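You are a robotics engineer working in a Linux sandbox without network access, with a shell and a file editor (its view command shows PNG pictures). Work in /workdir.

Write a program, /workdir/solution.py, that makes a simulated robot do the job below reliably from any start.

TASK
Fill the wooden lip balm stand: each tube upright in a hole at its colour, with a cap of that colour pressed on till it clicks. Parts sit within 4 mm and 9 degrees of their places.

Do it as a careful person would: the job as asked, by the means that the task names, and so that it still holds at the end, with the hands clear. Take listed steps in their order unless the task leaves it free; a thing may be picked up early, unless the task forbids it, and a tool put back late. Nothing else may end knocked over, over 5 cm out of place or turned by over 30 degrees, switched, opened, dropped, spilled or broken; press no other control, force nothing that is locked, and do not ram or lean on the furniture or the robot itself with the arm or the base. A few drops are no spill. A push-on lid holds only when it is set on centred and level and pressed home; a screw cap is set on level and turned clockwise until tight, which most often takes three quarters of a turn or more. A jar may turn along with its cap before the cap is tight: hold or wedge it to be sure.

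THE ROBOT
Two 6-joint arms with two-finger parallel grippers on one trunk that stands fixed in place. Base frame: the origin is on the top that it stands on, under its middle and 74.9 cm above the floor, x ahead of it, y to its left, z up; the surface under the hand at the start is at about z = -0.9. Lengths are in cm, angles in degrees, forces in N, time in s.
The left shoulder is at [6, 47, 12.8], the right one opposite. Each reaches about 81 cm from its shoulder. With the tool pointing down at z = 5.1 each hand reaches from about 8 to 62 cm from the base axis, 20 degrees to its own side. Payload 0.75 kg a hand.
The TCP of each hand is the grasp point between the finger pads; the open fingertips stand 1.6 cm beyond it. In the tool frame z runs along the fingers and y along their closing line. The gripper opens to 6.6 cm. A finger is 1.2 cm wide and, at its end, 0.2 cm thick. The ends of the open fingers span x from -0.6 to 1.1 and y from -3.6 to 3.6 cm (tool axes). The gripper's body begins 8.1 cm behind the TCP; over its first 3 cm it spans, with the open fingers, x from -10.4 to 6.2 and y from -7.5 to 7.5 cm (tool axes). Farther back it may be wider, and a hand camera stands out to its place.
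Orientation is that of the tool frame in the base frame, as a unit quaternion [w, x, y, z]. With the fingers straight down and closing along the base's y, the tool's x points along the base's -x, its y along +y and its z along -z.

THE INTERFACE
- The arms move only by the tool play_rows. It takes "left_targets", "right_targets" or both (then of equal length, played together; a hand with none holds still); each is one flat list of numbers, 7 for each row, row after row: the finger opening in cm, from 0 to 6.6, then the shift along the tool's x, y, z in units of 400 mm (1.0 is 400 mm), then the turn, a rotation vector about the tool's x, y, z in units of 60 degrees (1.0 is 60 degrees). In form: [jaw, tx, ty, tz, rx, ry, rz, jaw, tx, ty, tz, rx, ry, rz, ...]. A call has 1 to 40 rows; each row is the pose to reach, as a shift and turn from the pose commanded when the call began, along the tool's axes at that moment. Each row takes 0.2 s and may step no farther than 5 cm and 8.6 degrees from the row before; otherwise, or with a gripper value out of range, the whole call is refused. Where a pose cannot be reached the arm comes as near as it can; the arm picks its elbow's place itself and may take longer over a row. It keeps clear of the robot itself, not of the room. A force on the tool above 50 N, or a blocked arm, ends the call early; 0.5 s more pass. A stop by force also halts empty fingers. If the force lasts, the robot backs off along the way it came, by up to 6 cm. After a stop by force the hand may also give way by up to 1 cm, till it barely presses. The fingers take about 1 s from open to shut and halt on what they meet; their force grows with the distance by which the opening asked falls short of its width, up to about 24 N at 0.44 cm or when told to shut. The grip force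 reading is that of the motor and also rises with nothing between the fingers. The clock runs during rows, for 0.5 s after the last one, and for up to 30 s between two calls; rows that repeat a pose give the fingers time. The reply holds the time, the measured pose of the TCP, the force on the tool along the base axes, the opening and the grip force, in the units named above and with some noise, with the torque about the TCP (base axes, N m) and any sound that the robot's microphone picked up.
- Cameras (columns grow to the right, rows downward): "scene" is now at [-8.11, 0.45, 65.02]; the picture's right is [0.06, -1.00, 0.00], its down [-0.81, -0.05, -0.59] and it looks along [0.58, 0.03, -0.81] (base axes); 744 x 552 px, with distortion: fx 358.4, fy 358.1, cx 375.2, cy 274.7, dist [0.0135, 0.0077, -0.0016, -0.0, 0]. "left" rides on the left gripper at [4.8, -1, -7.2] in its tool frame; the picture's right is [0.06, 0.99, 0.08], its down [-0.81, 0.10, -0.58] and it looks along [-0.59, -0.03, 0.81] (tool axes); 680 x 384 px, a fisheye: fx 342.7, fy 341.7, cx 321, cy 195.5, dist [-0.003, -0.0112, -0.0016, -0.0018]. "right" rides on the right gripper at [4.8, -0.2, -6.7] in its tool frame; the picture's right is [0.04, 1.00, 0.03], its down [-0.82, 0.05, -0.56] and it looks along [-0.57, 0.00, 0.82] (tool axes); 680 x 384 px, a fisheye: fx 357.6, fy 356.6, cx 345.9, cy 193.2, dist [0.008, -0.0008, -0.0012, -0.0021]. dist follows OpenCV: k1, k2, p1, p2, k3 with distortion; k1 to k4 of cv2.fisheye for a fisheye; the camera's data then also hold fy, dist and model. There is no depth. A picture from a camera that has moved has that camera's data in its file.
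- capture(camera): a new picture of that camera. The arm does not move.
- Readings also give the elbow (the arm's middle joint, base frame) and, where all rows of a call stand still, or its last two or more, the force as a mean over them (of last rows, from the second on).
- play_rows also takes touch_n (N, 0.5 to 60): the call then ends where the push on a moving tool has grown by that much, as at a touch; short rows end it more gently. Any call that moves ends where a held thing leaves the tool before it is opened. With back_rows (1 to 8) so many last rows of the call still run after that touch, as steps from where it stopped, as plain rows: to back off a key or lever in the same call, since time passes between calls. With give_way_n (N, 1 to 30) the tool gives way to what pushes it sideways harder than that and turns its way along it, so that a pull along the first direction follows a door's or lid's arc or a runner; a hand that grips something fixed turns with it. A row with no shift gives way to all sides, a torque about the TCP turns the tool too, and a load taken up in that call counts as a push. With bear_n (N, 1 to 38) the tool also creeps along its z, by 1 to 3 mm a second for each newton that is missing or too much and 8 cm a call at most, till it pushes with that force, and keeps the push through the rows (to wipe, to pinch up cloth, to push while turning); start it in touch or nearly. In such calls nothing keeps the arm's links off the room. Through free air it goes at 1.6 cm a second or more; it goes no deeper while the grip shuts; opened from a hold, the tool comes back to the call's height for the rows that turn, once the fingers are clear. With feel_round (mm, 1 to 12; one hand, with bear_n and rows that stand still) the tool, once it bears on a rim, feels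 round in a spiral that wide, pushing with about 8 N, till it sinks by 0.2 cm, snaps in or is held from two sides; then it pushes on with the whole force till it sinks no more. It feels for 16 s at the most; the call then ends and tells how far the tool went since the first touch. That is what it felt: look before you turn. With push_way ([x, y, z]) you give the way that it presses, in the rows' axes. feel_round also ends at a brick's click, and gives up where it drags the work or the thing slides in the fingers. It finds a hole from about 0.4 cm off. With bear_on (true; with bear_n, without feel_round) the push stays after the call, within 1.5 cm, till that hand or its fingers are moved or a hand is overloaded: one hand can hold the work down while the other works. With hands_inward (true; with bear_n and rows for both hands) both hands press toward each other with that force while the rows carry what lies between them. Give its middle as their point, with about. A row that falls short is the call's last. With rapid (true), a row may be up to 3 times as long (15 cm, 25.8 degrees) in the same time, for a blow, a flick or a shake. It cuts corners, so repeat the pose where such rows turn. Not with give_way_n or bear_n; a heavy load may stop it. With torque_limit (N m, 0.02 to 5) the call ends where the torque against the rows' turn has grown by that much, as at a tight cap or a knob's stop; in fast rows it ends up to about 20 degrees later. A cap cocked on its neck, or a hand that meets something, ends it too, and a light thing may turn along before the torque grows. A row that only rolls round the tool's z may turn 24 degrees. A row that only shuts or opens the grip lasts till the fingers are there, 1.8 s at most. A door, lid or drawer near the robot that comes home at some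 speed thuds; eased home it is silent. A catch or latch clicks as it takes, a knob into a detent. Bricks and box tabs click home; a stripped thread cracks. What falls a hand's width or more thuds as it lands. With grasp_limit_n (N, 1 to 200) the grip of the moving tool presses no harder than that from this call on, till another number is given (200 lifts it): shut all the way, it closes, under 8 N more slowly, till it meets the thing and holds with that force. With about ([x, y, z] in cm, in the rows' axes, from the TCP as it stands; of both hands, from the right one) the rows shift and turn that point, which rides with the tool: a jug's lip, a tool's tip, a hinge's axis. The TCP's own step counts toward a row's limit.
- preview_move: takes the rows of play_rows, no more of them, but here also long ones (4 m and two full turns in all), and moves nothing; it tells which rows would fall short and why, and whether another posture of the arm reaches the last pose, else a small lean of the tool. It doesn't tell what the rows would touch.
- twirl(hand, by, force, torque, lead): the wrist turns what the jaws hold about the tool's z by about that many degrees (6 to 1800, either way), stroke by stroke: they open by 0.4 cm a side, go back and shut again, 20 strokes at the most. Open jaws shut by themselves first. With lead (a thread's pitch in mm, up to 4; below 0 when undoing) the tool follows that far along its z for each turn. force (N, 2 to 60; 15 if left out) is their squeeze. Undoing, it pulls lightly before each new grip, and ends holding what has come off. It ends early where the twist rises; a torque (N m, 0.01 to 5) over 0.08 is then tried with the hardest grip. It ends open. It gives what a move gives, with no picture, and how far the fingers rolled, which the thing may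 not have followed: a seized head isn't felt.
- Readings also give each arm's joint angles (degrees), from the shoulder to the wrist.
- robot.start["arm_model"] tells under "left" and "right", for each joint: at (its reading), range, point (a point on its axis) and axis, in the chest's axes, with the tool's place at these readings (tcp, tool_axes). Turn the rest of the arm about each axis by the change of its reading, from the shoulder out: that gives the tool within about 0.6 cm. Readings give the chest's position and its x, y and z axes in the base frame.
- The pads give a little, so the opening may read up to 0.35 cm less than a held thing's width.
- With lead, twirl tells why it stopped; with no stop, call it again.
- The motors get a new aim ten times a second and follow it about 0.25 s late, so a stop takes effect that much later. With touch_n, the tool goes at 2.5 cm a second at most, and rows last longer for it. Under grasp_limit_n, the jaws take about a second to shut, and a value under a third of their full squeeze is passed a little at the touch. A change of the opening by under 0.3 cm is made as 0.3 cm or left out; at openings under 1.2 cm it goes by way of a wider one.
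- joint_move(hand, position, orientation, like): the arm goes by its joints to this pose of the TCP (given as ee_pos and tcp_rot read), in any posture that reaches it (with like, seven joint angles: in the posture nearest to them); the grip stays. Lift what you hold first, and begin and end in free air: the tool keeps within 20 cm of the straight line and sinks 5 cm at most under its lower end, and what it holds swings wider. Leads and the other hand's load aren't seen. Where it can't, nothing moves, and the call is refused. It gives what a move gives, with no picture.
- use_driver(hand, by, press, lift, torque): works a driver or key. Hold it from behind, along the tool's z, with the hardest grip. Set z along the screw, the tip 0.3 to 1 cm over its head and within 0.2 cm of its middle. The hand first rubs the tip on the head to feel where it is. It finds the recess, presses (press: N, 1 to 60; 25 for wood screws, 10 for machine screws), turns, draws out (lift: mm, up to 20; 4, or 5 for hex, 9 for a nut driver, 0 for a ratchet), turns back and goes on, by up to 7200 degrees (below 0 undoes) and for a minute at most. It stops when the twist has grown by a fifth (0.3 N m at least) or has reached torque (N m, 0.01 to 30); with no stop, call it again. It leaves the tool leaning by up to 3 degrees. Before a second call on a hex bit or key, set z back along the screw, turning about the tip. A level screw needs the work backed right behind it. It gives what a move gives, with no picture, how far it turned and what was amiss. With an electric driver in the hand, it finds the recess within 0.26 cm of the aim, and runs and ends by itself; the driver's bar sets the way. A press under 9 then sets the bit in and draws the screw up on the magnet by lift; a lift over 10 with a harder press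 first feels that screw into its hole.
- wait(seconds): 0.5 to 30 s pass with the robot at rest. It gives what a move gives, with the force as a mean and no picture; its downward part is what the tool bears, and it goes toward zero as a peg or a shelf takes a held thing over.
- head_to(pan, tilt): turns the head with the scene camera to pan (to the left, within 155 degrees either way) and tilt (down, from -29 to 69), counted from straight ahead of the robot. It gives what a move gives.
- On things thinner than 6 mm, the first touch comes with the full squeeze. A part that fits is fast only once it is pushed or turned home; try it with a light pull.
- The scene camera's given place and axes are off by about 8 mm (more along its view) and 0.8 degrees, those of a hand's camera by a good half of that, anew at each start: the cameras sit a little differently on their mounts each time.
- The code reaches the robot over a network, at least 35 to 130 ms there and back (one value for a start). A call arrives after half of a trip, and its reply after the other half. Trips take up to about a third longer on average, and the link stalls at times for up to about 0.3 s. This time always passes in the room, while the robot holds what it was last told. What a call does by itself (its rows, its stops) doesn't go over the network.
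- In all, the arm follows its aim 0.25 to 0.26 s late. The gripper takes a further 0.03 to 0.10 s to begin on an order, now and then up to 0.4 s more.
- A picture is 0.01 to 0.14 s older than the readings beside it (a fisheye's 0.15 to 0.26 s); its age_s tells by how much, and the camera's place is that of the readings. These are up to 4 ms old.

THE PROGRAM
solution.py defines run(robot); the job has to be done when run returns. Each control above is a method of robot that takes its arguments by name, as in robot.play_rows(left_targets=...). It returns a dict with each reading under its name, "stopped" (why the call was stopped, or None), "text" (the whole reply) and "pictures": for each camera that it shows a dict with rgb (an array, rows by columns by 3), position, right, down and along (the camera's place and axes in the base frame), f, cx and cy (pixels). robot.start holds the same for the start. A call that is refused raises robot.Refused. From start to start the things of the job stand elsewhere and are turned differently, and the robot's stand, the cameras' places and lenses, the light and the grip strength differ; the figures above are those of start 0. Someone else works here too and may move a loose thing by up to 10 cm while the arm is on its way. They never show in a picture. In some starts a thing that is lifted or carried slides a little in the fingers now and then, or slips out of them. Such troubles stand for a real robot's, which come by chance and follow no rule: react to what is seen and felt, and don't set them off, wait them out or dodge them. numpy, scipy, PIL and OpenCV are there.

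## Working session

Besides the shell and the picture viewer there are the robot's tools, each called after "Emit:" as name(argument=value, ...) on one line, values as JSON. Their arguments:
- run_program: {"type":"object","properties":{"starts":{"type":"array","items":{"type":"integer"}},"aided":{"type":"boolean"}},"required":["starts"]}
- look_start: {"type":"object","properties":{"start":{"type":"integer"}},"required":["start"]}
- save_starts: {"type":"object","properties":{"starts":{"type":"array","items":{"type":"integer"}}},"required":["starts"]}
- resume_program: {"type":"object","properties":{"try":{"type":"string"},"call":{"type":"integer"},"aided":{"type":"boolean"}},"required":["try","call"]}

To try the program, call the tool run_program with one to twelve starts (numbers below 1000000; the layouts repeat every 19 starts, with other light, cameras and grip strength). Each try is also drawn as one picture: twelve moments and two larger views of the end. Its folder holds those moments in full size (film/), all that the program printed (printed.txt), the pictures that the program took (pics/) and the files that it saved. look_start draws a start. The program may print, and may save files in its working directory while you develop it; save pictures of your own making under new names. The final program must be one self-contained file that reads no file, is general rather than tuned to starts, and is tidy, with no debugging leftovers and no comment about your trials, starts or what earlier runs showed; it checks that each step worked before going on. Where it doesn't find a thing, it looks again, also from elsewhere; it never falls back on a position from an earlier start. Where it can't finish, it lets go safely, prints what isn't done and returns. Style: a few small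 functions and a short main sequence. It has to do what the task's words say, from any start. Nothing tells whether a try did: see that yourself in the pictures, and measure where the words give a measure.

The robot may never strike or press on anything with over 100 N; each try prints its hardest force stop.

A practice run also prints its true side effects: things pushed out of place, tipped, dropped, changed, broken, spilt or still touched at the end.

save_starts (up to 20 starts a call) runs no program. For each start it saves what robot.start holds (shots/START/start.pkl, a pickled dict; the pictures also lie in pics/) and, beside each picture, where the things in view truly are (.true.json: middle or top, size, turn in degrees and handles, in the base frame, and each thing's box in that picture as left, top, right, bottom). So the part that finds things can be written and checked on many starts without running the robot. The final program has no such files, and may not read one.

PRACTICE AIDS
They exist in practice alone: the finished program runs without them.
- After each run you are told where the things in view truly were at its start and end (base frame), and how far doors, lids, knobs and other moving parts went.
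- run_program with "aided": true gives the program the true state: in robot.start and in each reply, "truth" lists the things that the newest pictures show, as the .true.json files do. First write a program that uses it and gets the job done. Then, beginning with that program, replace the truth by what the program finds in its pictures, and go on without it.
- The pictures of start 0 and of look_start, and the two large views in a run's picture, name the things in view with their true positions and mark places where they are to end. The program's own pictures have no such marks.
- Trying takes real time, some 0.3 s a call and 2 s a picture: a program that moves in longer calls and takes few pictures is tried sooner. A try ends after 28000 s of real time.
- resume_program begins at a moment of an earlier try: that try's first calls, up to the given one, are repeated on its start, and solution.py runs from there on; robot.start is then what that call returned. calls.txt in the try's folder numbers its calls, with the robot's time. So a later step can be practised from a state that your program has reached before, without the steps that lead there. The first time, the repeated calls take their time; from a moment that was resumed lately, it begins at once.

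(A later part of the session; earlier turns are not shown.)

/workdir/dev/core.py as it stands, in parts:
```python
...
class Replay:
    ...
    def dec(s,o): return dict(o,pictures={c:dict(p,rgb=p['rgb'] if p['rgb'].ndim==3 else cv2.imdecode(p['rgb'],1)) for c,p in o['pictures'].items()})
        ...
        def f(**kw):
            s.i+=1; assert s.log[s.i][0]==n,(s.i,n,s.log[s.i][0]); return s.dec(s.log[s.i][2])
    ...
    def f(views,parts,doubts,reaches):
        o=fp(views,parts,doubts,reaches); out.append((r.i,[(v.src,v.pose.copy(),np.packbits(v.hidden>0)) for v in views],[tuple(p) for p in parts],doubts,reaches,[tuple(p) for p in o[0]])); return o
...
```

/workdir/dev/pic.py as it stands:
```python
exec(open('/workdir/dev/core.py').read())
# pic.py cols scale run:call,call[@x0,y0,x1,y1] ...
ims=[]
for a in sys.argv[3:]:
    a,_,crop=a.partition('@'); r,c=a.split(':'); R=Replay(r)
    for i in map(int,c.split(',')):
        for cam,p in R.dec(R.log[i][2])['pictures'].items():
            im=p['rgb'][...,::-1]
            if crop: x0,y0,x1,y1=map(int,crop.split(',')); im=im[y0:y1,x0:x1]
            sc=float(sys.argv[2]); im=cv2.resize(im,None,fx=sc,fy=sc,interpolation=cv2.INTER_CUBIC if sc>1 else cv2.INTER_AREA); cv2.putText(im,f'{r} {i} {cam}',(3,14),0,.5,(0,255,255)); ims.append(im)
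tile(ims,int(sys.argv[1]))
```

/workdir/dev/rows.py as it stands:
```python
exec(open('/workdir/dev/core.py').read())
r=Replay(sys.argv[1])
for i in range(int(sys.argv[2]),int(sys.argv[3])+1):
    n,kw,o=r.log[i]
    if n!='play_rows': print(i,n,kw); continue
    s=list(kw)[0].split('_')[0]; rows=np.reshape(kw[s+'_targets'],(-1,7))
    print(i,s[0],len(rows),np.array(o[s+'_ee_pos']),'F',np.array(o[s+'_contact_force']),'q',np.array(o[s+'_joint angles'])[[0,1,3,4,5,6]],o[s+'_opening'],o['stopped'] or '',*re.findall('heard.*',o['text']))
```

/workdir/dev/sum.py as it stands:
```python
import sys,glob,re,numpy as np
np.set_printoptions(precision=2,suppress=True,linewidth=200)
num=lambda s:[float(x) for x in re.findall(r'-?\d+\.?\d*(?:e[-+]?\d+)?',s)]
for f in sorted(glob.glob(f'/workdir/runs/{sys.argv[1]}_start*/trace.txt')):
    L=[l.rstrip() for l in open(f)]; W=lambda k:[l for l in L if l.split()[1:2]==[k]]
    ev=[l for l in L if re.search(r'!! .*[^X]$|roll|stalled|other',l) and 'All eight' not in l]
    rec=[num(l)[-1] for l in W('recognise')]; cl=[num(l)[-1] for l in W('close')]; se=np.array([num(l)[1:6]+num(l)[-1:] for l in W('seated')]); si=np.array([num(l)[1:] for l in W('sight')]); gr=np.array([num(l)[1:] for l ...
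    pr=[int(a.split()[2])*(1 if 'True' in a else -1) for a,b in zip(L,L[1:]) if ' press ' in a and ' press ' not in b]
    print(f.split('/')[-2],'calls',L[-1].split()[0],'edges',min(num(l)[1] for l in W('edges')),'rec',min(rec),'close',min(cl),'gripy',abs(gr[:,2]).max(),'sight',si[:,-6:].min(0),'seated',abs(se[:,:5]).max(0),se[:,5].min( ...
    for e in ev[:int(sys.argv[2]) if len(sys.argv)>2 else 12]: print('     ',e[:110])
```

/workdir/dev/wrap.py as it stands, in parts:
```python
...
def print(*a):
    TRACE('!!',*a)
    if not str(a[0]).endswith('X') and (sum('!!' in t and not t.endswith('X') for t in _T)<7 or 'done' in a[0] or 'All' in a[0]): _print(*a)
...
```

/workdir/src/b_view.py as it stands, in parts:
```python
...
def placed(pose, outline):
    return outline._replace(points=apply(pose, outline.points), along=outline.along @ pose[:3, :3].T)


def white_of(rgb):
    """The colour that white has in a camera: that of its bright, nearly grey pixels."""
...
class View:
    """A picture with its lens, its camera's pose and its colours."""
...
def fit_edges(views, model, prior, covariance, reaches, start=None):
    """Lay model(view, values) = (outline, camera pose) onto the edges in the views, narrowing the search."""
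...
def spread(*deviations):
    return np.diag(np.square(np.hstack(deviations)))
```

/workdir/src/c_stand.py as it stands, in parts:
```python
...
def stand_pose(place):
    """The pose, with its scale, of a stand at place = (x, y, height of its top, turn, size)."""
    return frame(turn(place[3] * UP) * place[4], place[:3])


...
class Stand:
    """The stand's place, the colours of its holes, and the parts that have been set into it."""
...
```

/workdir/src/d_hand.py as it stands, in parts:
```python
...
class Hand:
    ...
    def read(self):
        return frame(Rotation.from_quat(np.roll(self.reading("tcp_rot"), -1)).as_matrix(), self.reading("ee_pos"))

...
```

```bash
cd /workdir; python3 dev/sum.py 013 0 | cut -c1-260; for s in 40 42 43; do echo == $s; grep -E "recognise|plan|roll|!!|close" runs/013_start$s/trace.txt | grep -B6 -A14 -m1 -E "!!.*[^X]$" | cut -c1-150; done
```

```text
013_start25 calls 2472 edges 329.0 rec 0.67 close 0.0 gripy 0.23 sight [0.4  0.34 0.2  0.57 0.65 0.37] seated [0.17 0.35 0.3  1.17 1.11] 0.05 press [18, -6, 14, 14, 26, 26, -6, 22]
013_start26 calls 1800 edges 326.0 rec 0.65 close 0.64 gripy 0.2 sight [0.4  0.36 0.   0.3  0.8  0.32] seated [0.32 0.34 0.25 1.06 1.81] 0.05 press [30, 26, 22, 26, -6, 26, 26, 30]
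013_start38 calls 2237 edges 313.0 rec 0.53 close 0.0 gripy 0.35 sight [0.46 0.18 0.37 0.67 0.79 0.51] seated [0.33 0.19 0.22 0.7  2.19] 0.04 press [-6, 22, 18, 30, 14, 18, -6, 22]
013_start39 calls 1736 edges 324.0 rec 0.35 close 0.61 gripy 0.18 sight [0.46 0.   0.   0.27 0.79 0.31] seated [0.22 0.26 0.2  1.32 1.5 ] 0.01 press [18, -6, 22, 22, 22, 18, -6, 18, 18, 26]
013_start40 calls 2338 edges 329.0 rec 0.74 close 0.74 gripy 0.21 sight [0.2  0.   0.   0.45 0.68 0.51] seated [0.23 0.27 0.41 1.37 1.64] 0.02 press [-18, 22, 22, 22, -18, 22, -22, 26, -6, 26, -30, 26]
013_start41 calls 2254 edges 335.0 rec 0.7 close 0.0 gripy 0.22 sight [0.42 0.22 0.   0.67 0.71 0.32] seated [0.2  0.33 0.2  1.02 1.24] 0.06 press [10, 18, 18, 6, 18, 10, -6, 10]
013_start42 calls 1864 edges 308.0 rec 0.66 close 0.63 gripy 0.22 sight [0.4  0.   0.07 0.   0.69 0.35] seated [0.25 0.32 0.4  1.04 1.58] 0.04 press [18, -6, 18, 10, 10, 18, 14, 14]
013_start43 calls 2230 edges 320.0 rec 0.67 close 0.0 gripy 0.27 sight [0.44 0.38 0.   0.27 0.78 0.49] seated [0.25 0.31 0.4  0.95 1.28] 0.03 press [10, 6, 6, 6, 10, 6, 10]
013_start44 calls 2264 edges 331.0 rec 0.74 close 0.0 gripy 0.24 sight [0.3  0.   0.   0.24 0.78 0.46] seated [0.27 0.38 0.35 1.91 3.15] 0.03 press [-26, 26, -6, 26, -26, 22, -30, 26, -26, 26, -6, 26, -22, 22]
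013_start45 calls 2215 edges 334.0 rec 0.65 close 0.0 gripy 0.22 sight [0.44 0.4  0.   0.52 0.78 0.52] seated [0.32 0.33 0.35 1.95 1.34] 0.03 press [10, 14, 6, 10, 14, -6, 10, -6, 10]
== 40
334 plan 0 to 0 [-2.3   2.3   4.23] lean 15 [-47.  29.  91.  14.  50. -52.] [-66.  41.  69.   2.  55.  -6.]
336 close 3.2 [ 0.15 -0.14  0.03 -0.26 -0.02 -0.  ] 0.91
393 recognise tube lime [-3.24 32.27  0.36] 1 0.78
393 plan 1 to 0 [2.3  2.3  4.23] lean 25 [ -66.    3.  128.   34.   50. -105.] [-58.  39.  75. -10.  43.  23.]
396 close 3.2 [ 0.04  0.02 -0.02  0.53 -0.36  0.01] 0.87
415 !! tube 4: X
429 !! tube 4: the arm falls short
441 recognise cap lime [ -3.18 -20.17  -2.45] 1 0.95
441 !! tube 4: that is no tube
474 recognise tube lime [ 2.57 12.63 -2.49] 90 0.95
474 plan 90 to 0 [11.   26.    3.06] lean 55 [-45.  56.  55. -25.  93. 136.] [-18.  54.  66. -38. 100. -41.]
476 close 2.3 [-0.06 -0.04  0.02  0.02 -0.29 -0.03] 0.9
482 !! tube 4: the fingers are blocked
491 recognise tube rose [-3.37 17.77  0.35] 0 0.86
491 plan 0 to 0 [-2.3  -2.3   4.23] lean 25 [-71.  20. 107.  32.  46. -83.] [-65.  43.  67.  -6.  45.  13.]
493 close 3.2 [ 0.05 -0.01 -0.02  0.16  0.08  0.  ] 0.83
515 !! tube 5: X
532 recognise tube rose [ 2.43 17.74  0.35] 1 0.74
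532 plan 1 to 0 [-2.3  -2.3   4.23] lean 25 [-42.  23. 102. -31.  46.  80.] [-65.  43.  67.  -6.  45.  13.]
534 close 3.2 [-0.04 -0.14 -0.05 -0.68 -0.07 -0.  ] 0.78
608 recognise tube rose [2.78 5.12 3.25] 1 0.81
== 42
228 plan 90 to 0 [2.3  6.91 4.23] lean 45 [-13.  34. 105. -64.  50. -57.] [-47.  32.  95. -62.  33.  90.]
231 close 3.2 [ 0.01  0.03 -0.22 -0.93 -0.01  0.1 ] 0.96
250 !! tube 2: X
267 recognise tube mango [-0.35 13.14 -2.51] 90 0.96
267 plan 90 to 0 [11.   20.    3.07] lean 55 [-46.  60.  50. -24.  99. -13.] [-20.  42.  90. -65.  65. 124.]
269 close 2.3 [-0.04 -0.04 -0.02  0.21  0.44 -0.21] 0.96
276 !! tube 2: the fingers are blocked
288 recognise cap mango [  2.91 -24.31  -2.49] 1 0.97
288 !! tube 2: that is no tube
306 recognise tube mango [-0.37 13.14 -2.5 ] 90 0.97
306 plan 90 to 0 [11.   20.    3.07] lean 55 [-46.  60.  51. -24.  99. -13.] [-19.  42.  90. -64.  65. 124.]
308 close 2.3 [-0.04 -0.06 -0.06  0.23  0.48  0.12] 0.96
316 !! tube 2: the fingers are blocked
325 recognise tube violet [ 2.44 22.59  0.37] 1 0.73
325 plan 1 to 0 [-2.3   2.3   4.23] lean 15 [-41.  20. 103. -15.  48.  59.] [-66.  42.  67.   2.  57.  -7.]
327 close 3.2 [ 0.01 -0.1  -0.04 -0.43  0.09 -0.  ] 0.64
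388 recognise tube violet [ 2.43 27.43  0.4 ] 0 0.66
388 plan 0 to 0 [2.3  2.3  4.23] lean 25 [-28.  14. 114. -32.  45.  85.] [-59.  41.  71. -10.  44.  22.]
390 close 3.2 [ 0.01 -0.15 -0.08 -0.44 -0.25 -0.  ] 0.67
440 recognise tube rose [-3.38 17.8   0.38] 0 0.73
440 plan 0 to 0 [-2.3  -2.3   4.23] lean 25 [-68.  18. 108.  30.  42. -74.] [-66.  44.  65.  -5.  46.  12.]
== 43
562 close 3.2 [-0.05  0.03  0.14  0.12  0.4  -0.  ] 0.85
580 !! tube 7: X
597 recognise tube mango [-3.33 32.22  0.29] 0 0.83
597 plan 0 to 0 [-2.3  -6.9   4.23] lean 25 [-43.   6. 124.  33.  48. -97.] [-63.  46.  62.  -7.  48.  15.]
599 close 3.2 [-0.03  0.06  0.02 -0.21  0.33 -0.  ] 0.81
645 recognise cap mango [  1.79 -17.58  -2.36] 1 0.95
645 !! tube 8: that is no tube
657 recognise cap mango [-13.31 -30.81  -3.25] 0 0.96
657 !! tube 8: that is no tube
675 recognise cap mango [  1.76 -17.57  -2.37] 1 0.96
675 !! tube 8: that is no tube
708 recognise cap mango [  1.76 -17.56  -2.37] 1 0.94
708 !! tube 8: that is no tube
741 recognise cap mango [  1.77 -17.57  -2.34] 1 0.96
741 !! tube 8: that is no tube
774 recognise cap mango [-13.41 -30.97  -3.25] 0 0.94
774 !! tube 8: that is no tube
807 recognise cap mango [  1.75 -17.57  -2.33] 1 0.94
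807 !! tube 8: that is no tube
840 recognise cap mango [  1.76 -17.57  -2.31] 1 0.96
840 !! tube 8: that is no tube
```

```bash
cd /workdir && cat > dev/t26.py <<'EOF'
exec(open('/workdir/dev/core.py').read())
import os
for run in sys.argv[1:]:
    r=Replay(run); tr={}
    for l in open(f'/workdir/runs/{run}/trace.txt'): tr.setdefault(int(l.split()[0]),[]).append(l.strip())
    W=white_of(r.start['pictures']['scene']['rgb']); st=Stand(View(r.start['pictures']['scene'],W)); last=st.place.copy(); li=0; print(run)
    for i,(n,kw,o) in enumerate(r.log):
        if n=='capture' and kw['camera']=='scene':
            v=View(r.dec(o)['pictures']['scene'],W); f=fit_edges([v],lambda _,p:(placed(stand_pose(p),st.outline),v.pose),last,spread(1,1,.001,3,.0001),(4,3,2))
            d=f.values-last
            if abs(d[:2]).max()>.07 or abs(d[3])>.4: print('  ',li,i,d[[0,1,3]],round(f.matched.mean(),2),[x[:22] for k in range(li,i) for x in tr.get(k,[]) if re.search('!!|roll|event|True',x)])
            last=f.values; li=i
EOF
python3 dev/t26.py 013_start38 013_start40 013_start42 013_start26; grep -h -A8 "left the tool" runs/013_start*/trace.txt | grep -E "left the|recognise" | cut -c1-90
```

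```text
013_start38
   59 114 [ 0.04 -0.09 -0.  ] 0.68 ['86 event None']
   355 422 [ 0.1  -0.09  0.37] 0.53 ['382 event None']
   422 492 [ 0.07 -0.12 -0.11] 0.48 ['456 event None']
013_start40
   711 803 [ 0.09 -0.08  0.21] 0.48 ['734 event None']
013_start42
013_start26
   1079 1137 [ 0.11 -0.13 -0.44] 0.46 ['1104 event None', '1129 press 30 [-0.4 -0']
1360 !! cap 6: stopped in row 6 (right hand): the held thing left the tool; the commanded 
1369 recognise cap lime [  4.06 -20.59  -2.34] 1 0.97
1636 !! cap 8: stopped in row 5 (left hand): the held thing left the tool; the commanded p
1645 recognise cap mango [10.16 28.56 -2.25] 89 0.95
1690 recognise cap mango [11.17 19.77 -2.21] 1 0.97
566 !! tube 6: stopped in row 5 (left hand): the held thing left the tool; the commanded p
575 recognise tube rose [-3.35 22.55  0.31] 0 0.72
2075 !! cap 6: stopped in row 39 (right hand): the held thing left the tool; the commanded
2084 recognise cap lime [ -0.47 -20.58  -2.4 ] 2 0.85
2116 recognise cap lime [ -1.5  -19.61  -2.39] 87 0.93
2132 !! cap 6: stopped in row 10 (right hand): the held thing left the tool; the commanded
2141 recognise cap lime [  0.49 -22.91  -2.37] 91 0.93
2175 recognise cap lime [ -1.87 -19.89  -2.32] 1 0.97
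501 !! tube 6: stopped in row 5 (left hand): the held thing left the tool; the commanded p
510 recognise tube violet [ 0.84 12.55 -0.06] 0 0.9
730 !! tube 8: stopped in row 38 (left hand): the held thing left the tool; the commanded 
739 recognise tube lime [14.15 17.3  -2.45] 90 0.97
768 recognise tube lime [10.83 20.23 -2.46] 91 0.9
1672 !! cap 6: stopped in row 7 (left hand): the held thing left the tool; the commanded p
1681 recognise cap violet [11.2  20.04 -2.32] 0 0.95
538 !! tube 6: stopped in row 5 (left hand): the held thing left the tool; the commanded p
547 recognise tube rose [11.15 25.46 -0.04] 0 0.88
577 !! tube 6: stopped in row 5 (left hand): the held thing left the tool; the commanded p
586 recognise tube rose [11.08 25.53 -0.05] 0 0.88
966 !! cap 1: stopped in row 8 (right hand): the held thing left the tool; the commanded p
975 recognise cap mango [ -8.81 -25.62  -2.46] 1 0.97
1042 !! cap 2: stopped in row 6 (right hand): the held thing left the tool; the commanded 
1051 recognise cap mango [  6.   -17.8   -2.32] 90 0.95
1083 recognise cap mango [ 10.99 -19.72  -2.3 ] 1 0.97
1100 !! cap 2: stopped in row 4 (right hand): the held thing left the tool; the commanded 
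1109 recognise cap mango [ 10.8  -19.46  -2.27] 1 0.97
```

```bash
cd /workdir && python3 dev/rows.py 013_start40 424 430; python3 dev/rows.py 013_start40 475 482;  python3 dev/rows.py 013_start42 268 276; grep -h -B3 "blocked\|has moved\|missed\|short" runs/013_start{41,25,38,44,45}/trace.txt | grep -v "^--\|=====\|loose" | cut -c1-140 | head -50; python3 dev/pic.py 2 1 013_start40:476,474 013_start42:269,267
```

```text
424 l 17 [24.46 22.58 23.94] F [-0.3 -0.7  1.2] q [ 51.  -18.5 108.1   3.1  77.5   5.6] 6.55 
425 r 7 [ 26.59 -31.65  23.5 ] F [ 0.6  0.6 -0.3] q [ 39.1 -24.1 112.9  -3.1  84.1  -5.2] 6.59 
426 capture {'camera': 'scene'}
427 l 29 [30.02  4.36  6.48] F [-0.8  1.7 -0.3] q [ 59.4  29.5  79.2   3.3  69.8 138.7] 6.55 
428 capture {'camera': 'left'}
429 l 31 [28.95  9.94  8.84] F [-0.8  0.4 17.6] q [56.7 15.7 96.6  3.8 62.1 16.2] 6.55 
430 l 14 [24.33 22.38 22.69] F [ 1.  -1.5  0.3] q [ 51.5 -16.4 108.2   2.9  78.3   6. ] 6.55 
475 l 17 [32.06  7.81  5.17] F [ 1.8 -0.5  0.1] q [  44.5   40.8   69.    29.    91.1 -137.4] 2.3 
476 capture {'camera': 'left'}
477 l 1 [32.18  7.62  5.1 ] F [ 0.6  0.  -0.2] q [  44.5   40.8   69.    29.1   90.4 -137.7] 2.3 
478 l 1 [32.15  7.64  5.05] F [ 1.8 -2.2  0.8] q [  44.5   40.8   69.1   29.1   90.4 -137.7] 2.3 
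479 l 1 [32.11  7.69  5.01] F [ 0.  -1.  -0.4] q [  44.5   40.8   69.2   29.1   90.4 -137.7] 2.3 
480 l 1 [32.04  7.76  4.63] F [-0.7  0.5  0.6] q [  44.5   41.3   69.2   29.1   90.5 -137.7] 2.3 
481 l 1 [31.81  7.96  3.84] F [-2.6  1.7  1.6] q [  44.5   42.3   69.3   29.2   90.9 -137.7] 2.3 
482 l 1 [31.83  7.9   3.72] F [-3.1  5.6  5.7] q [  44.5   42.5   69.3   29.3   90.7 -137.8] 2.22 
268 l 33 [30.6   8.73  3.57] F [-0.1  1.6 -1. ] q [47.1 44.4 65.7 23.8 97.3 17.3] 2.28 
269 capture {'camera': 'left'}
270 l 1 [30.9   8.5   3.38] F [-0.6  0.5 -0.2] q [47.1 44.4 65.7 23.5 96.1 17.3] 2.28 
271 l 1 [30.95  8.35  3.3 ] F [ 1.4 -0.2  0.3] q [47.1 44.4 65.7 23.7 95.6 17.3] 2.28 
272 l 1 [30.92  8.39  3.39] F [-0.9  0.8  0.4] q [47.1 44.4 65.7 23.8 96.  17.1] 2.28 
273 l 1 [30.76  8.63  2.84] F [-2.2  2.1 -0.2] q [47.1 45.2 65.6 23.6 96.5 17.1] 2.28 
274 l 1 [30.78  8.6   2.21] F [-1.8  1.6  0.3] q [47.1 46.  65.5 23.6 96.  17.1] 2.28 
275 l 1 [30.8   8.57  1.75] F [-3.2  4.   3.3] q [47.1 46.6 65.4 23.6 95.8 17.1] 2.24 
276 l 1 [30.79  8.58  1.73] F [-1.2  4.4  7.4] q [47.  46.7 65.3 23.9 96.  17.1] 2.24 
255 recognise tube violet [-3.4  12.09 -2.55] 91 0.92
255 plan 91 to 0 [2.3  2.3  4.23] lean 45 [-79.  27. 119.  76.  45.  27.] [-44.  30.  97. -63.  35.  94.]
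257 close 2.3 [-0.04 -0.03 -0.03  0.04 -0.45  0.08] 0.92
265 !! tube 4: the fingers are blocked
1698 recognise cap mango [-0.53  5.66  0.88] 3 0.77
1698 plan 3 to 0 [ 2.34 -6.87  4.76] lean 30 [-60.  24. 102.  18.  28. -36.] [-62.  41.  69.   1.  41.  -2.]
1700 close 3.2 [0. 0. 0. 0. 0. 0.] 0.0
1700 !! cap 8: the part has moved
1733 recognise cap mango [-0.54  5.66  0.89] 4 0.75
1733 plan 4 to 0 [ 2.34 -6.87  4.77] lean 20 [-59.  28.  92.   8.  43. -34.] [-62.  47.  55.   1.  58.  -2.]
1735 close 3.2 [0. 0. 0. 0. 0. 0.] 0.0
1735 !! cap 8: the part has moved
1834 recognise cap mango [-0.53  5.66  0.89] 3 0.74
1834 plan 3 to 0 [ 2.34 -6.87  4.77] lean 25 [-61.  27.  96.  17.  39. -45.] [-62.  43.  62.   1.  49.  -2.]
1836 close 3.2 [-0.16 -0.21  0.01  0.01 -0.   -0.  ] 0.05
1836 !! cap 8: the part has moved
2004 recognise cap mango [-0.53  5.67  0.87] 4 0.75
2004 plan 4 to 0 [ 2.34 -6.87  4.77] lean 20 [-60.  28.  92.  11.  44. -43.] [-62.  47.  55.   1.  58.  -2.]
2006 close 3.2 [-0.13 -0.2   0.02  0.01 -0.01 -0.  ] 0.05
2006 !! cap 8: the part has moved
1162 recognise cap rose [ 1.19 -1.03  1.02] 2 0.83
1162 plan 178 to 90 [ -1.25 -26.5   -2.37] lean 135 [  47.   39.   82.   50.   61. -108.] [ 75.  21. 127. -52.  60. -36.]
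1165 close 2.3 [ 0.07 -0.04 -0.04 -0.09  0.1  -0.  ] 0.76
1174 !! cap 4: the fingers are blocked
1249 recognise cap rose [ 1.19 -1.01  1.03] 1 0.75
1249 plan 179 to 90 [ -2.75 -25.5   -2.37] lean 130 [  45.   49.   68.   49.   80. -118.] [ 19.  28. 110.  30.  73.  31.]
1252 close 2.3 [-0.01 -0.01 -0.   -0.05  0.04 -0.  ] 0.53
1259 !! cap 4: the fingers are blocked
1605 recognise cap lime [-0.36 -1.32  0.91] 2 0.76
1605 plan 2 to 0 [ 2.34 -6.99  4.79] lean 15 [ 69.  33.  83. -14.  52.  51.] [58. 24. 91.  1. 50. -2.]
1607 close 3.2 [0. 0. 0. 0. 0. 0.] 0.0
1607 !! cap 8: the part has moved
1637 recognise cap lime [-0.37 -1.31  0.91] 1 0.77
1637 plan 1 to 0 [ 2.34 -6.99  4.79] lean 20 [ 70.  31.  88. -17.  45.  46.] [58. 21. 96.  1. 43. -3.]
1639 close 3.2 [0. 0. 0. 0. 0. 0.] 0.0
1639 !! cap 8: the part has moved
1672 recognise cap lime [-0.37 -1.32  0.9 ] 1 0.72
1672 plan 1 to 0 [ 2.34 -6.99  4.8 ] lean 25 [ 72.  30.  91. -24.  41.  51.] [ 54.  20.  99.  14.  38. -30.]
1674 close 3.2 [0. 0. 0. 0. 0. 0.] 0.0
1674 !! cap 8: the part has moved
1707 recognise cap lime [-0.36 -1.32  0.91] 1 0.7
1707 plan 1 to 0 [ 2.34 -6.99  4.8 ] lean 25 [ 72.  31.  89. -25.  44.  58.] [ 54.  20.  99.  14.  38. -30.]
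1709 close 3.2 [0. 0. 0. 0. 0. 0.] 0.0
1709 !! cap 8: the part has moved
1742 recognise cap lime [-0.36 -1.33  0.91] 2 0.76
1742 plan 2 to 0 [ 2.34 -6.99  4.8 ] lean 30 [ 74.  29.  95. -36.  38.  67.] [ 50.  20. 100.  30.  40. -61.]
1744 close 2.3 [0. 0. 0. 0. 0. 0.] 0.0
1744 !! cap 8: the part has moved
2047 recognise cap lime [-0.36 -1.32  0.92] 1 0.74
2047 plan 1 to 0 [ 2.34 -6.99  4.79] lean 20 [ 70.  32.  86. -16.  47.  45.] [58. 21. 96.  1. 43. -3.]
```

View /workdir/v/a.png

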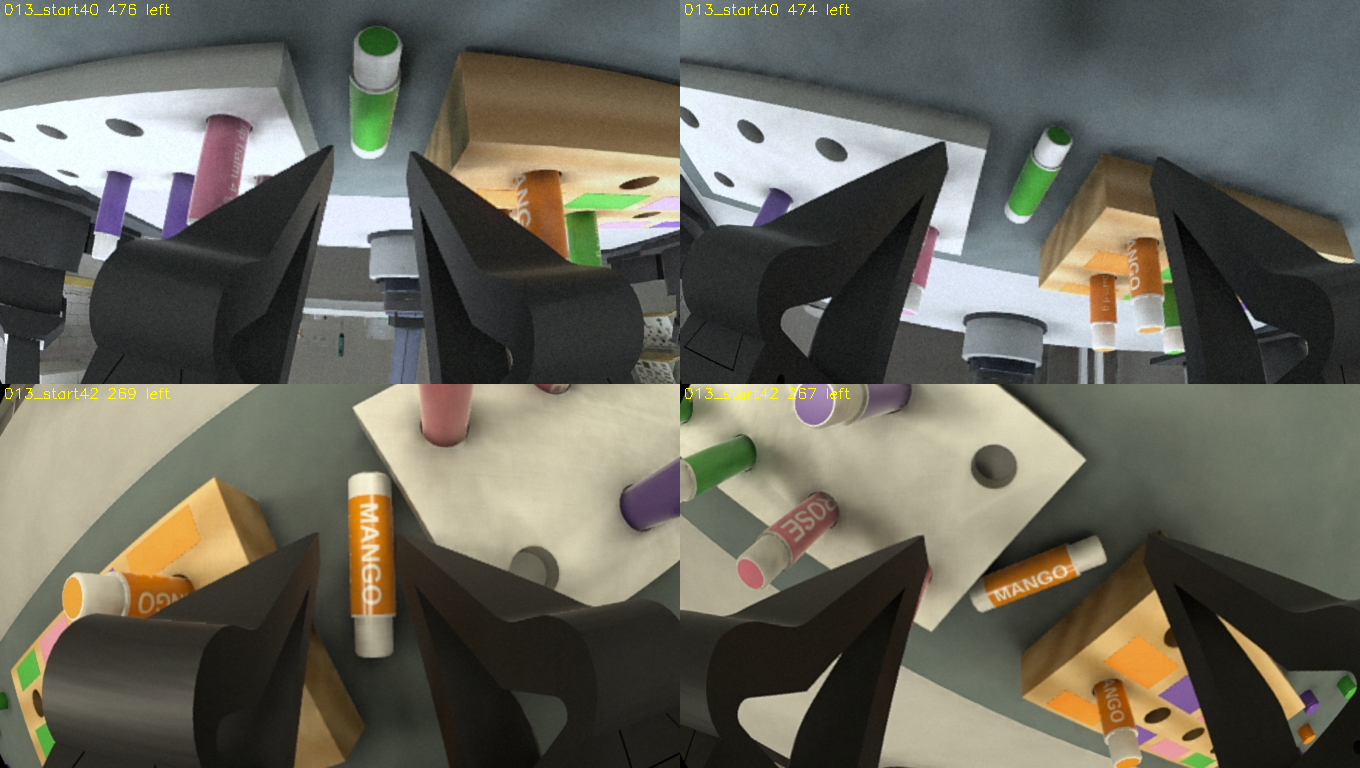

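```bash
cd /workdir && wc -l src/*.py && cat src/a_geometry.py src/b_view.py src/c_stand.py
```

```text
  110 src/a_geometry.py
  151 src/b_view.py
   90 src/c_stand.py
  247 src/d_hand.py
   95 src/e_parts.py
  120 src/f_find.py
  124 src/g_plan.py
  336 src/h_job.py
 1273 total
"""Fill the lip balm stand: the left hand sets the tubes, the right hand presses the caps on.

Lengths are in cm and angles in degrees. Poses are 4 x 4 matrices in the base frame.
"""
import re
import time
from collections import namedtuple
from contextlib import suppress
from itertools import product

import cv2
import numpy as np
from scipy import ndimage
from scipy.spatial.distance import cdist
from scipy.spatial.transform import Rotation

UP = np.array([0.0, 0.0, 1.0])

# Hues as directions in the plane of log(red / green) and log(blue / green).
HUES = {"rose": 22, "violet": 70, "lime": -133, "mango": -60}

# The kit's proportions. Its actual size is measured on the stand.
PITCH, STAND_HEIGHT, HOLE_RADIUS = 4.6, 3.2, 0.82
LABEL_HALF_WIDTH, LABEL_SPANS = 1.82, ((-5.05, -3.51), (-1.01, 1.115))
LENGTH, RADIUS = {"tube": 6.27, "cap": 1.8, "hole": 2.04}, {"tube": 0.755, "cap": 0.83}
NECK_LENGTH, NECK_RADIUS, BALM_RADIUS, WRAP_SPAN, CAP_BEVEL = 1.3, 0.66, 0.534, (1.475, 5.47), 0.05
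HOLES = np.array([[(row - 0.5) * PITCH, (1.5 - column) * PITCH, 0] for column in range(4) for row in range(2)])
# The stand, the tray, the work board, the table and the leaflet in the stand's frame, each by two opposite corners.
BLOCKS = np.array([[[-5.2, -10.2, -3.2], [4.8, 10.2, 0]], [[-5.6, 15.1, -3.2], [4.8, 34.5, -1.65]],
                   [[-11.2, -40, -4.1], [21.2, 40, -3.2]], [[-60, -60, -9], [60, 60, -4.1]], [[21.5, -18, -4.1], [30, 18, 22]]])
# How far a part goes into or over its seat.
OVERLAP = {"tube": 2.04, "cap": 1.28}

# The middle of the fingertips in the tool frame.
TIP = np.array([0.25, 0.0, 1.6])


# ---------------------------------------------------------------- geometry

def unit(v):
    return v / (np.linalg.norm(v, axis=-1, keepdims=True) + 1e-12)


def turn(vector):
    return Rotation.from_rotvec(vector, degrees=True).as_matrix()


def norm(v):
    return np.linalg.norm(v, axis=-1)


def frame(axes, origin):
    pose = np.eye(4)
    pose[:3, :3], pose[:3, 3] = axes, origin
    return pose


def apply(pose, points):
    return np.asarray(points) @ pose[:3, :3].T + pose[:3, 3]


def local(pose, points):
    return (np.asarray(points) - pose[:3, 3]) @ pose[:3, :3]


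def nudge(pose, step):
    """The pose shifted by step[:3] and turned about its origin by step[3:]."""
    return frame(turn(step[3:]) @ pose[:3, :3], pose[:3, 3] + step[:3])


def gap(start, goal):
    """The step that nudges start onto goal."""
    spin = Rotation.from_matrix(goal[:3, :3] @ start[:3, :3].T).as_rotvec(degrees=True)
    return np.r_[goal[:3, 3] - start[:3, 3], spin]


def shifted(pose, shift):
    return frame(pose[:3, :3], pose[:3, 3] + shift)


def tool_axes(heading, lean):
    """Fingers that point down, leaning toward the heading, and close on a level line."""
    return turn(heading * UP) @ turn([0, 180 - lean, 0])


def axes_along(axis):
    """Axes whose z is this axis and whose y is level."""
    return turn(heading_of(axis) * UP) @ turn([0, tilt_of(axis), 0])


def tilt_of(v):
    return np.degrees(np.arctan2(norm(v[:2]), v[2]))


def heading_of(v):
    return np.degrees(np.arctan2(v[1], v[0]))


def grid(xs, ys, zs):
    return np.stack(np.meshgrid(xs, ys, zs, indexing="ij"), axis=-1).squeeze().astype(float)


def cloud(xs, ys, zs):
    return grid(xs, ys, zs).reshape(-1, 3)


def wrap(angle):
    return (angle + 180) % 360 - 180


# ---------------------------------------------------------------- pictures

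# Points on a thing's edges, each edge's direction, and what lies inside and outside of it.
# Seen from the camera, an edge runs anticlockwise round its inside.
Outline = namedtuple("Outline", "points along inside outside")


def edge(points, along, inside, outside):
    count = len(points)
    return Outline(points, np.broadcast_to(along, (count, 3)), np.full(count, inside), np.full(count, outside))


def line(start, end, count, inside, outside):
    start, end = np.asarray(start, float), np.asarray(end, float)
    shares = np.linspace(0, 1, count + 2)[1:-1, None]
    return edge(start + shares * (end - start), unit(end - start), inside, outside)


def arc(centre, axis, first, radius, angles, inside, outside):
    angles = np.radians(angles)[:, None]
    spokes = np.cos(angles) * first + np.sin(angles) * np.cross(axis, first)
    return edge(centre + radius * spokes, np.cross(axis, spokes), inside, outside)


def join(outlines):
    return Outline(*map(np.concatenate, zip(*outlines)))


def placed(pose, outline):
    return outline._replace(points=apply(pose, outline.points), along=outline.along @ pose[:3, :3].T)


def white_of(rgb):
    """The colour that white has in a camera: that of its bright, nearly grey pixels."""
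    pixels = cv2.blur(rgb.astype(np.float32), (3, 3)).reshape(-1, 3) + 4
    tint = np.linalg.norm(np.log(pixels[:, ::2] / pixels[:, 1:2]), axis=1)
    grey = pixels[(tint < 0.27) & (pixels.max(1) < 255)]
    white = np.median(grey[grey.mean(1) > np.percentile(grey.mean(1), 80)], axis=0)
    return white / white.mean()


class View:
    """A picture with its lens, its camera's pose and its colours."""

    def __init__(self, picture, white):
        self.rgb = picture["rgb"].astype(np.float32)
        axes = np.column_stack([picture["right"], picture["down"], picture["along"]])
        self.pose = frame(Rotation.from_matrix(axes).as_matrix(), picture["position"])
        self.focus, self.centre = [picture["f"], picture["fy"]], [picture["cx"], picture["cy"]]
        self.dist, self.fisheye = np.array(picture["dist"], float), picture["model"] == "fisheye"
        smooth = (cv2.GaussianBlur(self.rgb, (0, 0), 0.8) + 4) / white
        red, blue = np.log(smooth[..., 0] / smooth[..., 1]), np.log(smooth[..., 2] / smooth[..., 1])
        hue, chroma, value = np.degrees(np.arctan2(blue, red)), np.hypot(red, blue), smooth.max(2)
        lit, self.light = value > 45, np.log(value)
        self.masks = {"beside white": value > 5, "lit": lit, "finger": value < 80, "white": lit & (chroma < 0.4), "grey": chroma < 0.4,
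                      "wood": lit & (chroma > 0.13) & (abs(hue - HUES["mango"]) < 30), "hole": abs(hue - HUES["mango"]) < 45}
        self.strengths = {"hole": -0.4 * self.light, "finger": -0.6 * self.light}
        for name, at in HUES.items():
            self.masks[name + " part"] = (value > 18) & (chroma > 0.22) & (abs(wrap(hue - at)) < 34)
            self.masks["beside " + name + " part"] = 2.5 - 1.5 * self.masks[name + " part"]
            self.masks[name] = lit & (chroma > 0.24) & (abs(wrap(hue - at)) < 24)
            self.strengths[name] = chroma * np.cos(np.radians(hue - at))
        self.tones = np.dstack([red, blue, 0.7 * self.light])
        self.masks = {name: mask.astype(np.float32) for name, mask in self.masks.items()}
        self.hidden = np.zeros(value.shape, np.float32)

    @property
    def eye(self):
        return self.pose[:3, 3]

    def project(self, points, pose=None):
        seen = local(self.pose if pose is None else pose, points)
        off_axis = np.hypot(seen[..., 0], seen[..., 1]) + 1e-9
        angle = np.minimum(np.arctan2(off_axis, seen[..., 2]), 1.3)
        bent, terms = (angle, self.dist) if self.fisheye else (np.tan(angle), self.dist[:2])
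        bent = bent * np.polyval([*terms[::-1], 1], bent ** 2)
        return seen[..., :2] * (bent / off_axis)[..., None] * self.focus + self.centre

    @staticmethod
    def sample(image, pixels):
        pixels = np.asarray(pixels, np.float32)
        grid = pixels if pixels.ndim == 3 else pixels[None]
        values = cv2.remap(np.asarray(image, np.float32), grid, None, cv2.INTER_LINEAR)
        return values if pixels.ndim == 3 else values[0]

    def cover(self, corners):
        """The pixels that a convex body covers."""
        hull = cv2.convexHull(self.project(corners).round().astype(np.int32))
        return cv2.fillConvexPoly(np.zeros_like(self.hidden), hull, 1)

    def hide(self, bodies):
        self.hidden = self.hidden + sum(map(self.cover, bodies))
        return self

    def normals(self, outline, pose):
        along = self.project(outline.points + 0.01 * outline.along, pose) - self.project(outline.points, pose)
        return unit(along[:, ::-1] * [-1, 1])

    def find_edges(self, outline, pose, reach):
        """The picture's edges within reach pixels of an outline: places, normals and which were found."""
        pixels, normals = self.project(outline.points, pose), self.normals(outline, pose)
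        steps = np.arange(-reach - 3, reach + 3.1, 0.5)
        probes = pixels[:, None] + steps[:, None] * normals[:, None]
        score = np.ones((len(pixels), len(steps) - 12))
        for name in set(outline.inside):
            own = outline.inside == name
            tones = self.sample(self.strengths.get(name, self.tones), probes[own])
            drop = tones[:, 3:-9] - tones[:, 9:-3]
            score[own] *= drop if name in self.strengths else np.linalg.norm(drop, axis=2)
            score[own] *= self.sample(self.masks[name], probes[own])[:, :-12]
        for name in set(outline.outside):
            own = outline.outside == name
            score[own] *= self.sample(self.masks[name], probes[own])[:, 11:-1]
        best = (score * (1 - 0.5 * (steps[6:-6] / reach) ** 2)).argmax(1)
        each = np.arange(len(pixels))
        found = (score[each, best] > 0.12) & (best > 0) & (best < score.shape[1] - 1)
        colours = self.sample(self.rgb, probes)[each[:, None], best[:, None] + np.arange(1, 12)]
        rise = np.einsum("nkc,nc->nk", np.diff(colours, axis=1), colours[:, -1] - colours[:, 0]).clip(1e-3) ** 2
        offset = steps[best + 6] + rise @ (np.arange(10) - 4.5) / 2 / rise.sum(1)
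        places = pixels + offset[:, None] * normals
        return places, normals, found & (self.sample(self.hidden, places + normals) == 0)


Fit = namedtuple("Fit", "values covariance matched")


def fit_edges(views, model, prior, covariance, reaches, start=None):
    """Lay model(view, values) = (outline, camera pose) onto the edges in the views, narrowing the search."""
    firmness, values = np.linalg.inv(covariance), np.array(prior if start is None else start, float)
    for reach in reaches:
        targets, normals, found = map(np.concatenate, zip(*[view.find_edges(*model(view, values), reach) for view in views]))

        def misses(trial):
            shapes = [model(view, trial) for view in views]
            pixels = np.vstack([view.project(outline.points, pose) for view, (outline, pose) in zip(views, shapes)])
            return ((pixels - targets) * normals).sum(1)

        miss, step = misses(values), np.zeros(len(values))
        slopes = np.column_stack([(misses(values + small) - miss) / 1e-5 for small in 1e-5 * np.eye(len(values))])
        for scale in np.geomspace(reach, 0.6 + reach / 6, 8):
            trusted = slopes.T * found / (1 + ((miss + slopes @ step) / scale) ** 2) ** 2 / (1 + reach / 5) ** 2
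            information = trusted @ slopes + firmness
            step = -np.linalg.solve(information, trusted @ miss + firmness @ (values - prior))
        values = values + step
    return Fit(values, np.linalg.inv(information), (found & (abs(misses(values)) < 1.2)).reshape(len(views), -1))


def spread(*deviations):
    return np.diag(np.square(np.hstack(deviations)))


# ---------------------------------------------------------------- the stand

def stand_pose(place):
    """The pose, with its scale, of a stand at place = (x, y, height of its top, turn, size)."""
    return frame(turn(place[3] * UP) * place[4], place[:3])


def label_corners(hole):
    (near, far), middle = LABEL_SPANS[hole % 2], HOLES[hole, 1]
    return np.array([[x, middle + side * LABEL_HALF_WIDTH, 0] for x, side in ((near, -1), (far, -1), (far, 1), (near, 1))])


def stand_outline(colours):
    edges = []
    for hole, colour in enumerate(colours):
        corners = label_corners(hole)
        edges += [line(corners[k - 1], corners[k], 5 if k % 2 else 9, colour, "wood") for k in range(4)]
        edges.append(arc(HOLES[hole], UP, [1, 0, 0], HOLE_RADIUS, np.arange(0, 360, 20), "hole", "wood"))
    return join(edges)


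def search_stand(view, height):
    """The rough place of the stand in a picture, by its pattern of wood, labels and holes."""
    area, patch = grid(np.arange(8, 56, 0.25), np.arange(-32, 32, 0.25), 0), grid(*[np.arange(-12, 12.1, 0.25)] * 2, 0)
    labels = view.masks["rose"] + view.masks["violet"] + view.masks["lime"]
    plan = view.sample(np.dstack([view.masks["wood"], labels]), view.project(area + height * UP))
    trials = []
    for heading in range(-45, 46, 3):
        x, y = np.moveaxis(patch @ turn(heading * UP), 2, 0)[:2]
        body = (abs(x + 0.2) < 5) & (abs(y) < 10.2)
        label = (abs(y) < 2 * PITCH) & (abs(y % PITCH - PITCH / 2) < LABEL_HALF_WIDTH)
        label &= np.any([(near < x) & (x < far) for near, far in LABEL_SPANS], axis=0)
        rim = (abs(x + 0.2) < 6.5) & (abs(y) < 13) & (x > -5) & ~body
        pattern = np.dstack([(body & ~label) * 1.0 - rim, 3.0 * label - body - rim]).astype(np.float32)
        score = cv2.matchTemplate(plan, pattern, cv2.TM_CCORR)
        corner = area[np.unravel_index(score.argmax(), score.shape)]
        trials.append((score.max(), corner[0] + 12, corner[1] + 12, height, heading, 1))
    return np.array(max(trials)[1:])


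def read_labels(view, place):
    """The colour of each hole."""
    inner = np.array([0.5 * label_corners(hole) + 0.5 * label_corners(hole).mean(0) for hole in range(8)])
    pixels = view.project(apply(stand_pose(place), inner))
    votes = [view.sample(view.masks[name] * view.strengths[name], pixels).mean(1) for name in HUES]
    return [list(HUES)[best] for best in np.argmax(votes, axis=0)]


class Stand:
    """The stand's place, the colours of its holes, and the parts that have been set into it."""

    def __init__(self, view):
        rough = search_stand(view, STAND_HEIGHT + 0.3)
        self.colours = read_labels(view, rough)
        self.outline = stand_outline(self.colours)
        fit = fit_edges([view], lambda _, place: (placed(stand_pose(place), self.outline), view.pose),
                        rough, spread(1, 1, 0.01, 3, 0.04), (5, 3, 2))
        self.place, self.seen = fit.values, fit.matched.mean()
        self.parts = {}

    @property
    def size(self):
        return self.place[4]

    def point(self, points):
        return apply(stand_pose(self.place), points)

    def within(self, points):
        return apply(np.linalg.inv(stand_pose(self.place)), points)

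    def corners(self, block):
        return self.point(cloud(*block.T))

    def ground(self, points):
        """The height of the surface under each point."""
        points = self.within(points)[..., None, :2]
        inside = ((BLOCKS[:, 0, :2] < points) & (points < BLOCKS[:, 1, :2])).all(-1)
        return self.place[2] + self.size * np.where(inside, BLOCKS[:, 1, 2], -9).max(-1)

    def distances(self, points):
        """How far each point is from each block."""
        beyond = abs(self.within(points)[..., None, :] - BLOCKS.mean(1)) - np.ptp(BLOCKS, axis=1) / 2
        return norm(beyond.clip(0)) + beyond.max(-1).clip(None, 0)

    def screens(self, eye, point):
        """The corners of the blocks that may hide a point from an eye."""
        ends = self.within([eye, point])
        return [self.corners(block) for block in BLOCKS[:2] if (ends.max(0) > block[0]).all() and (ends.min(0) < block[1]).all()]
```

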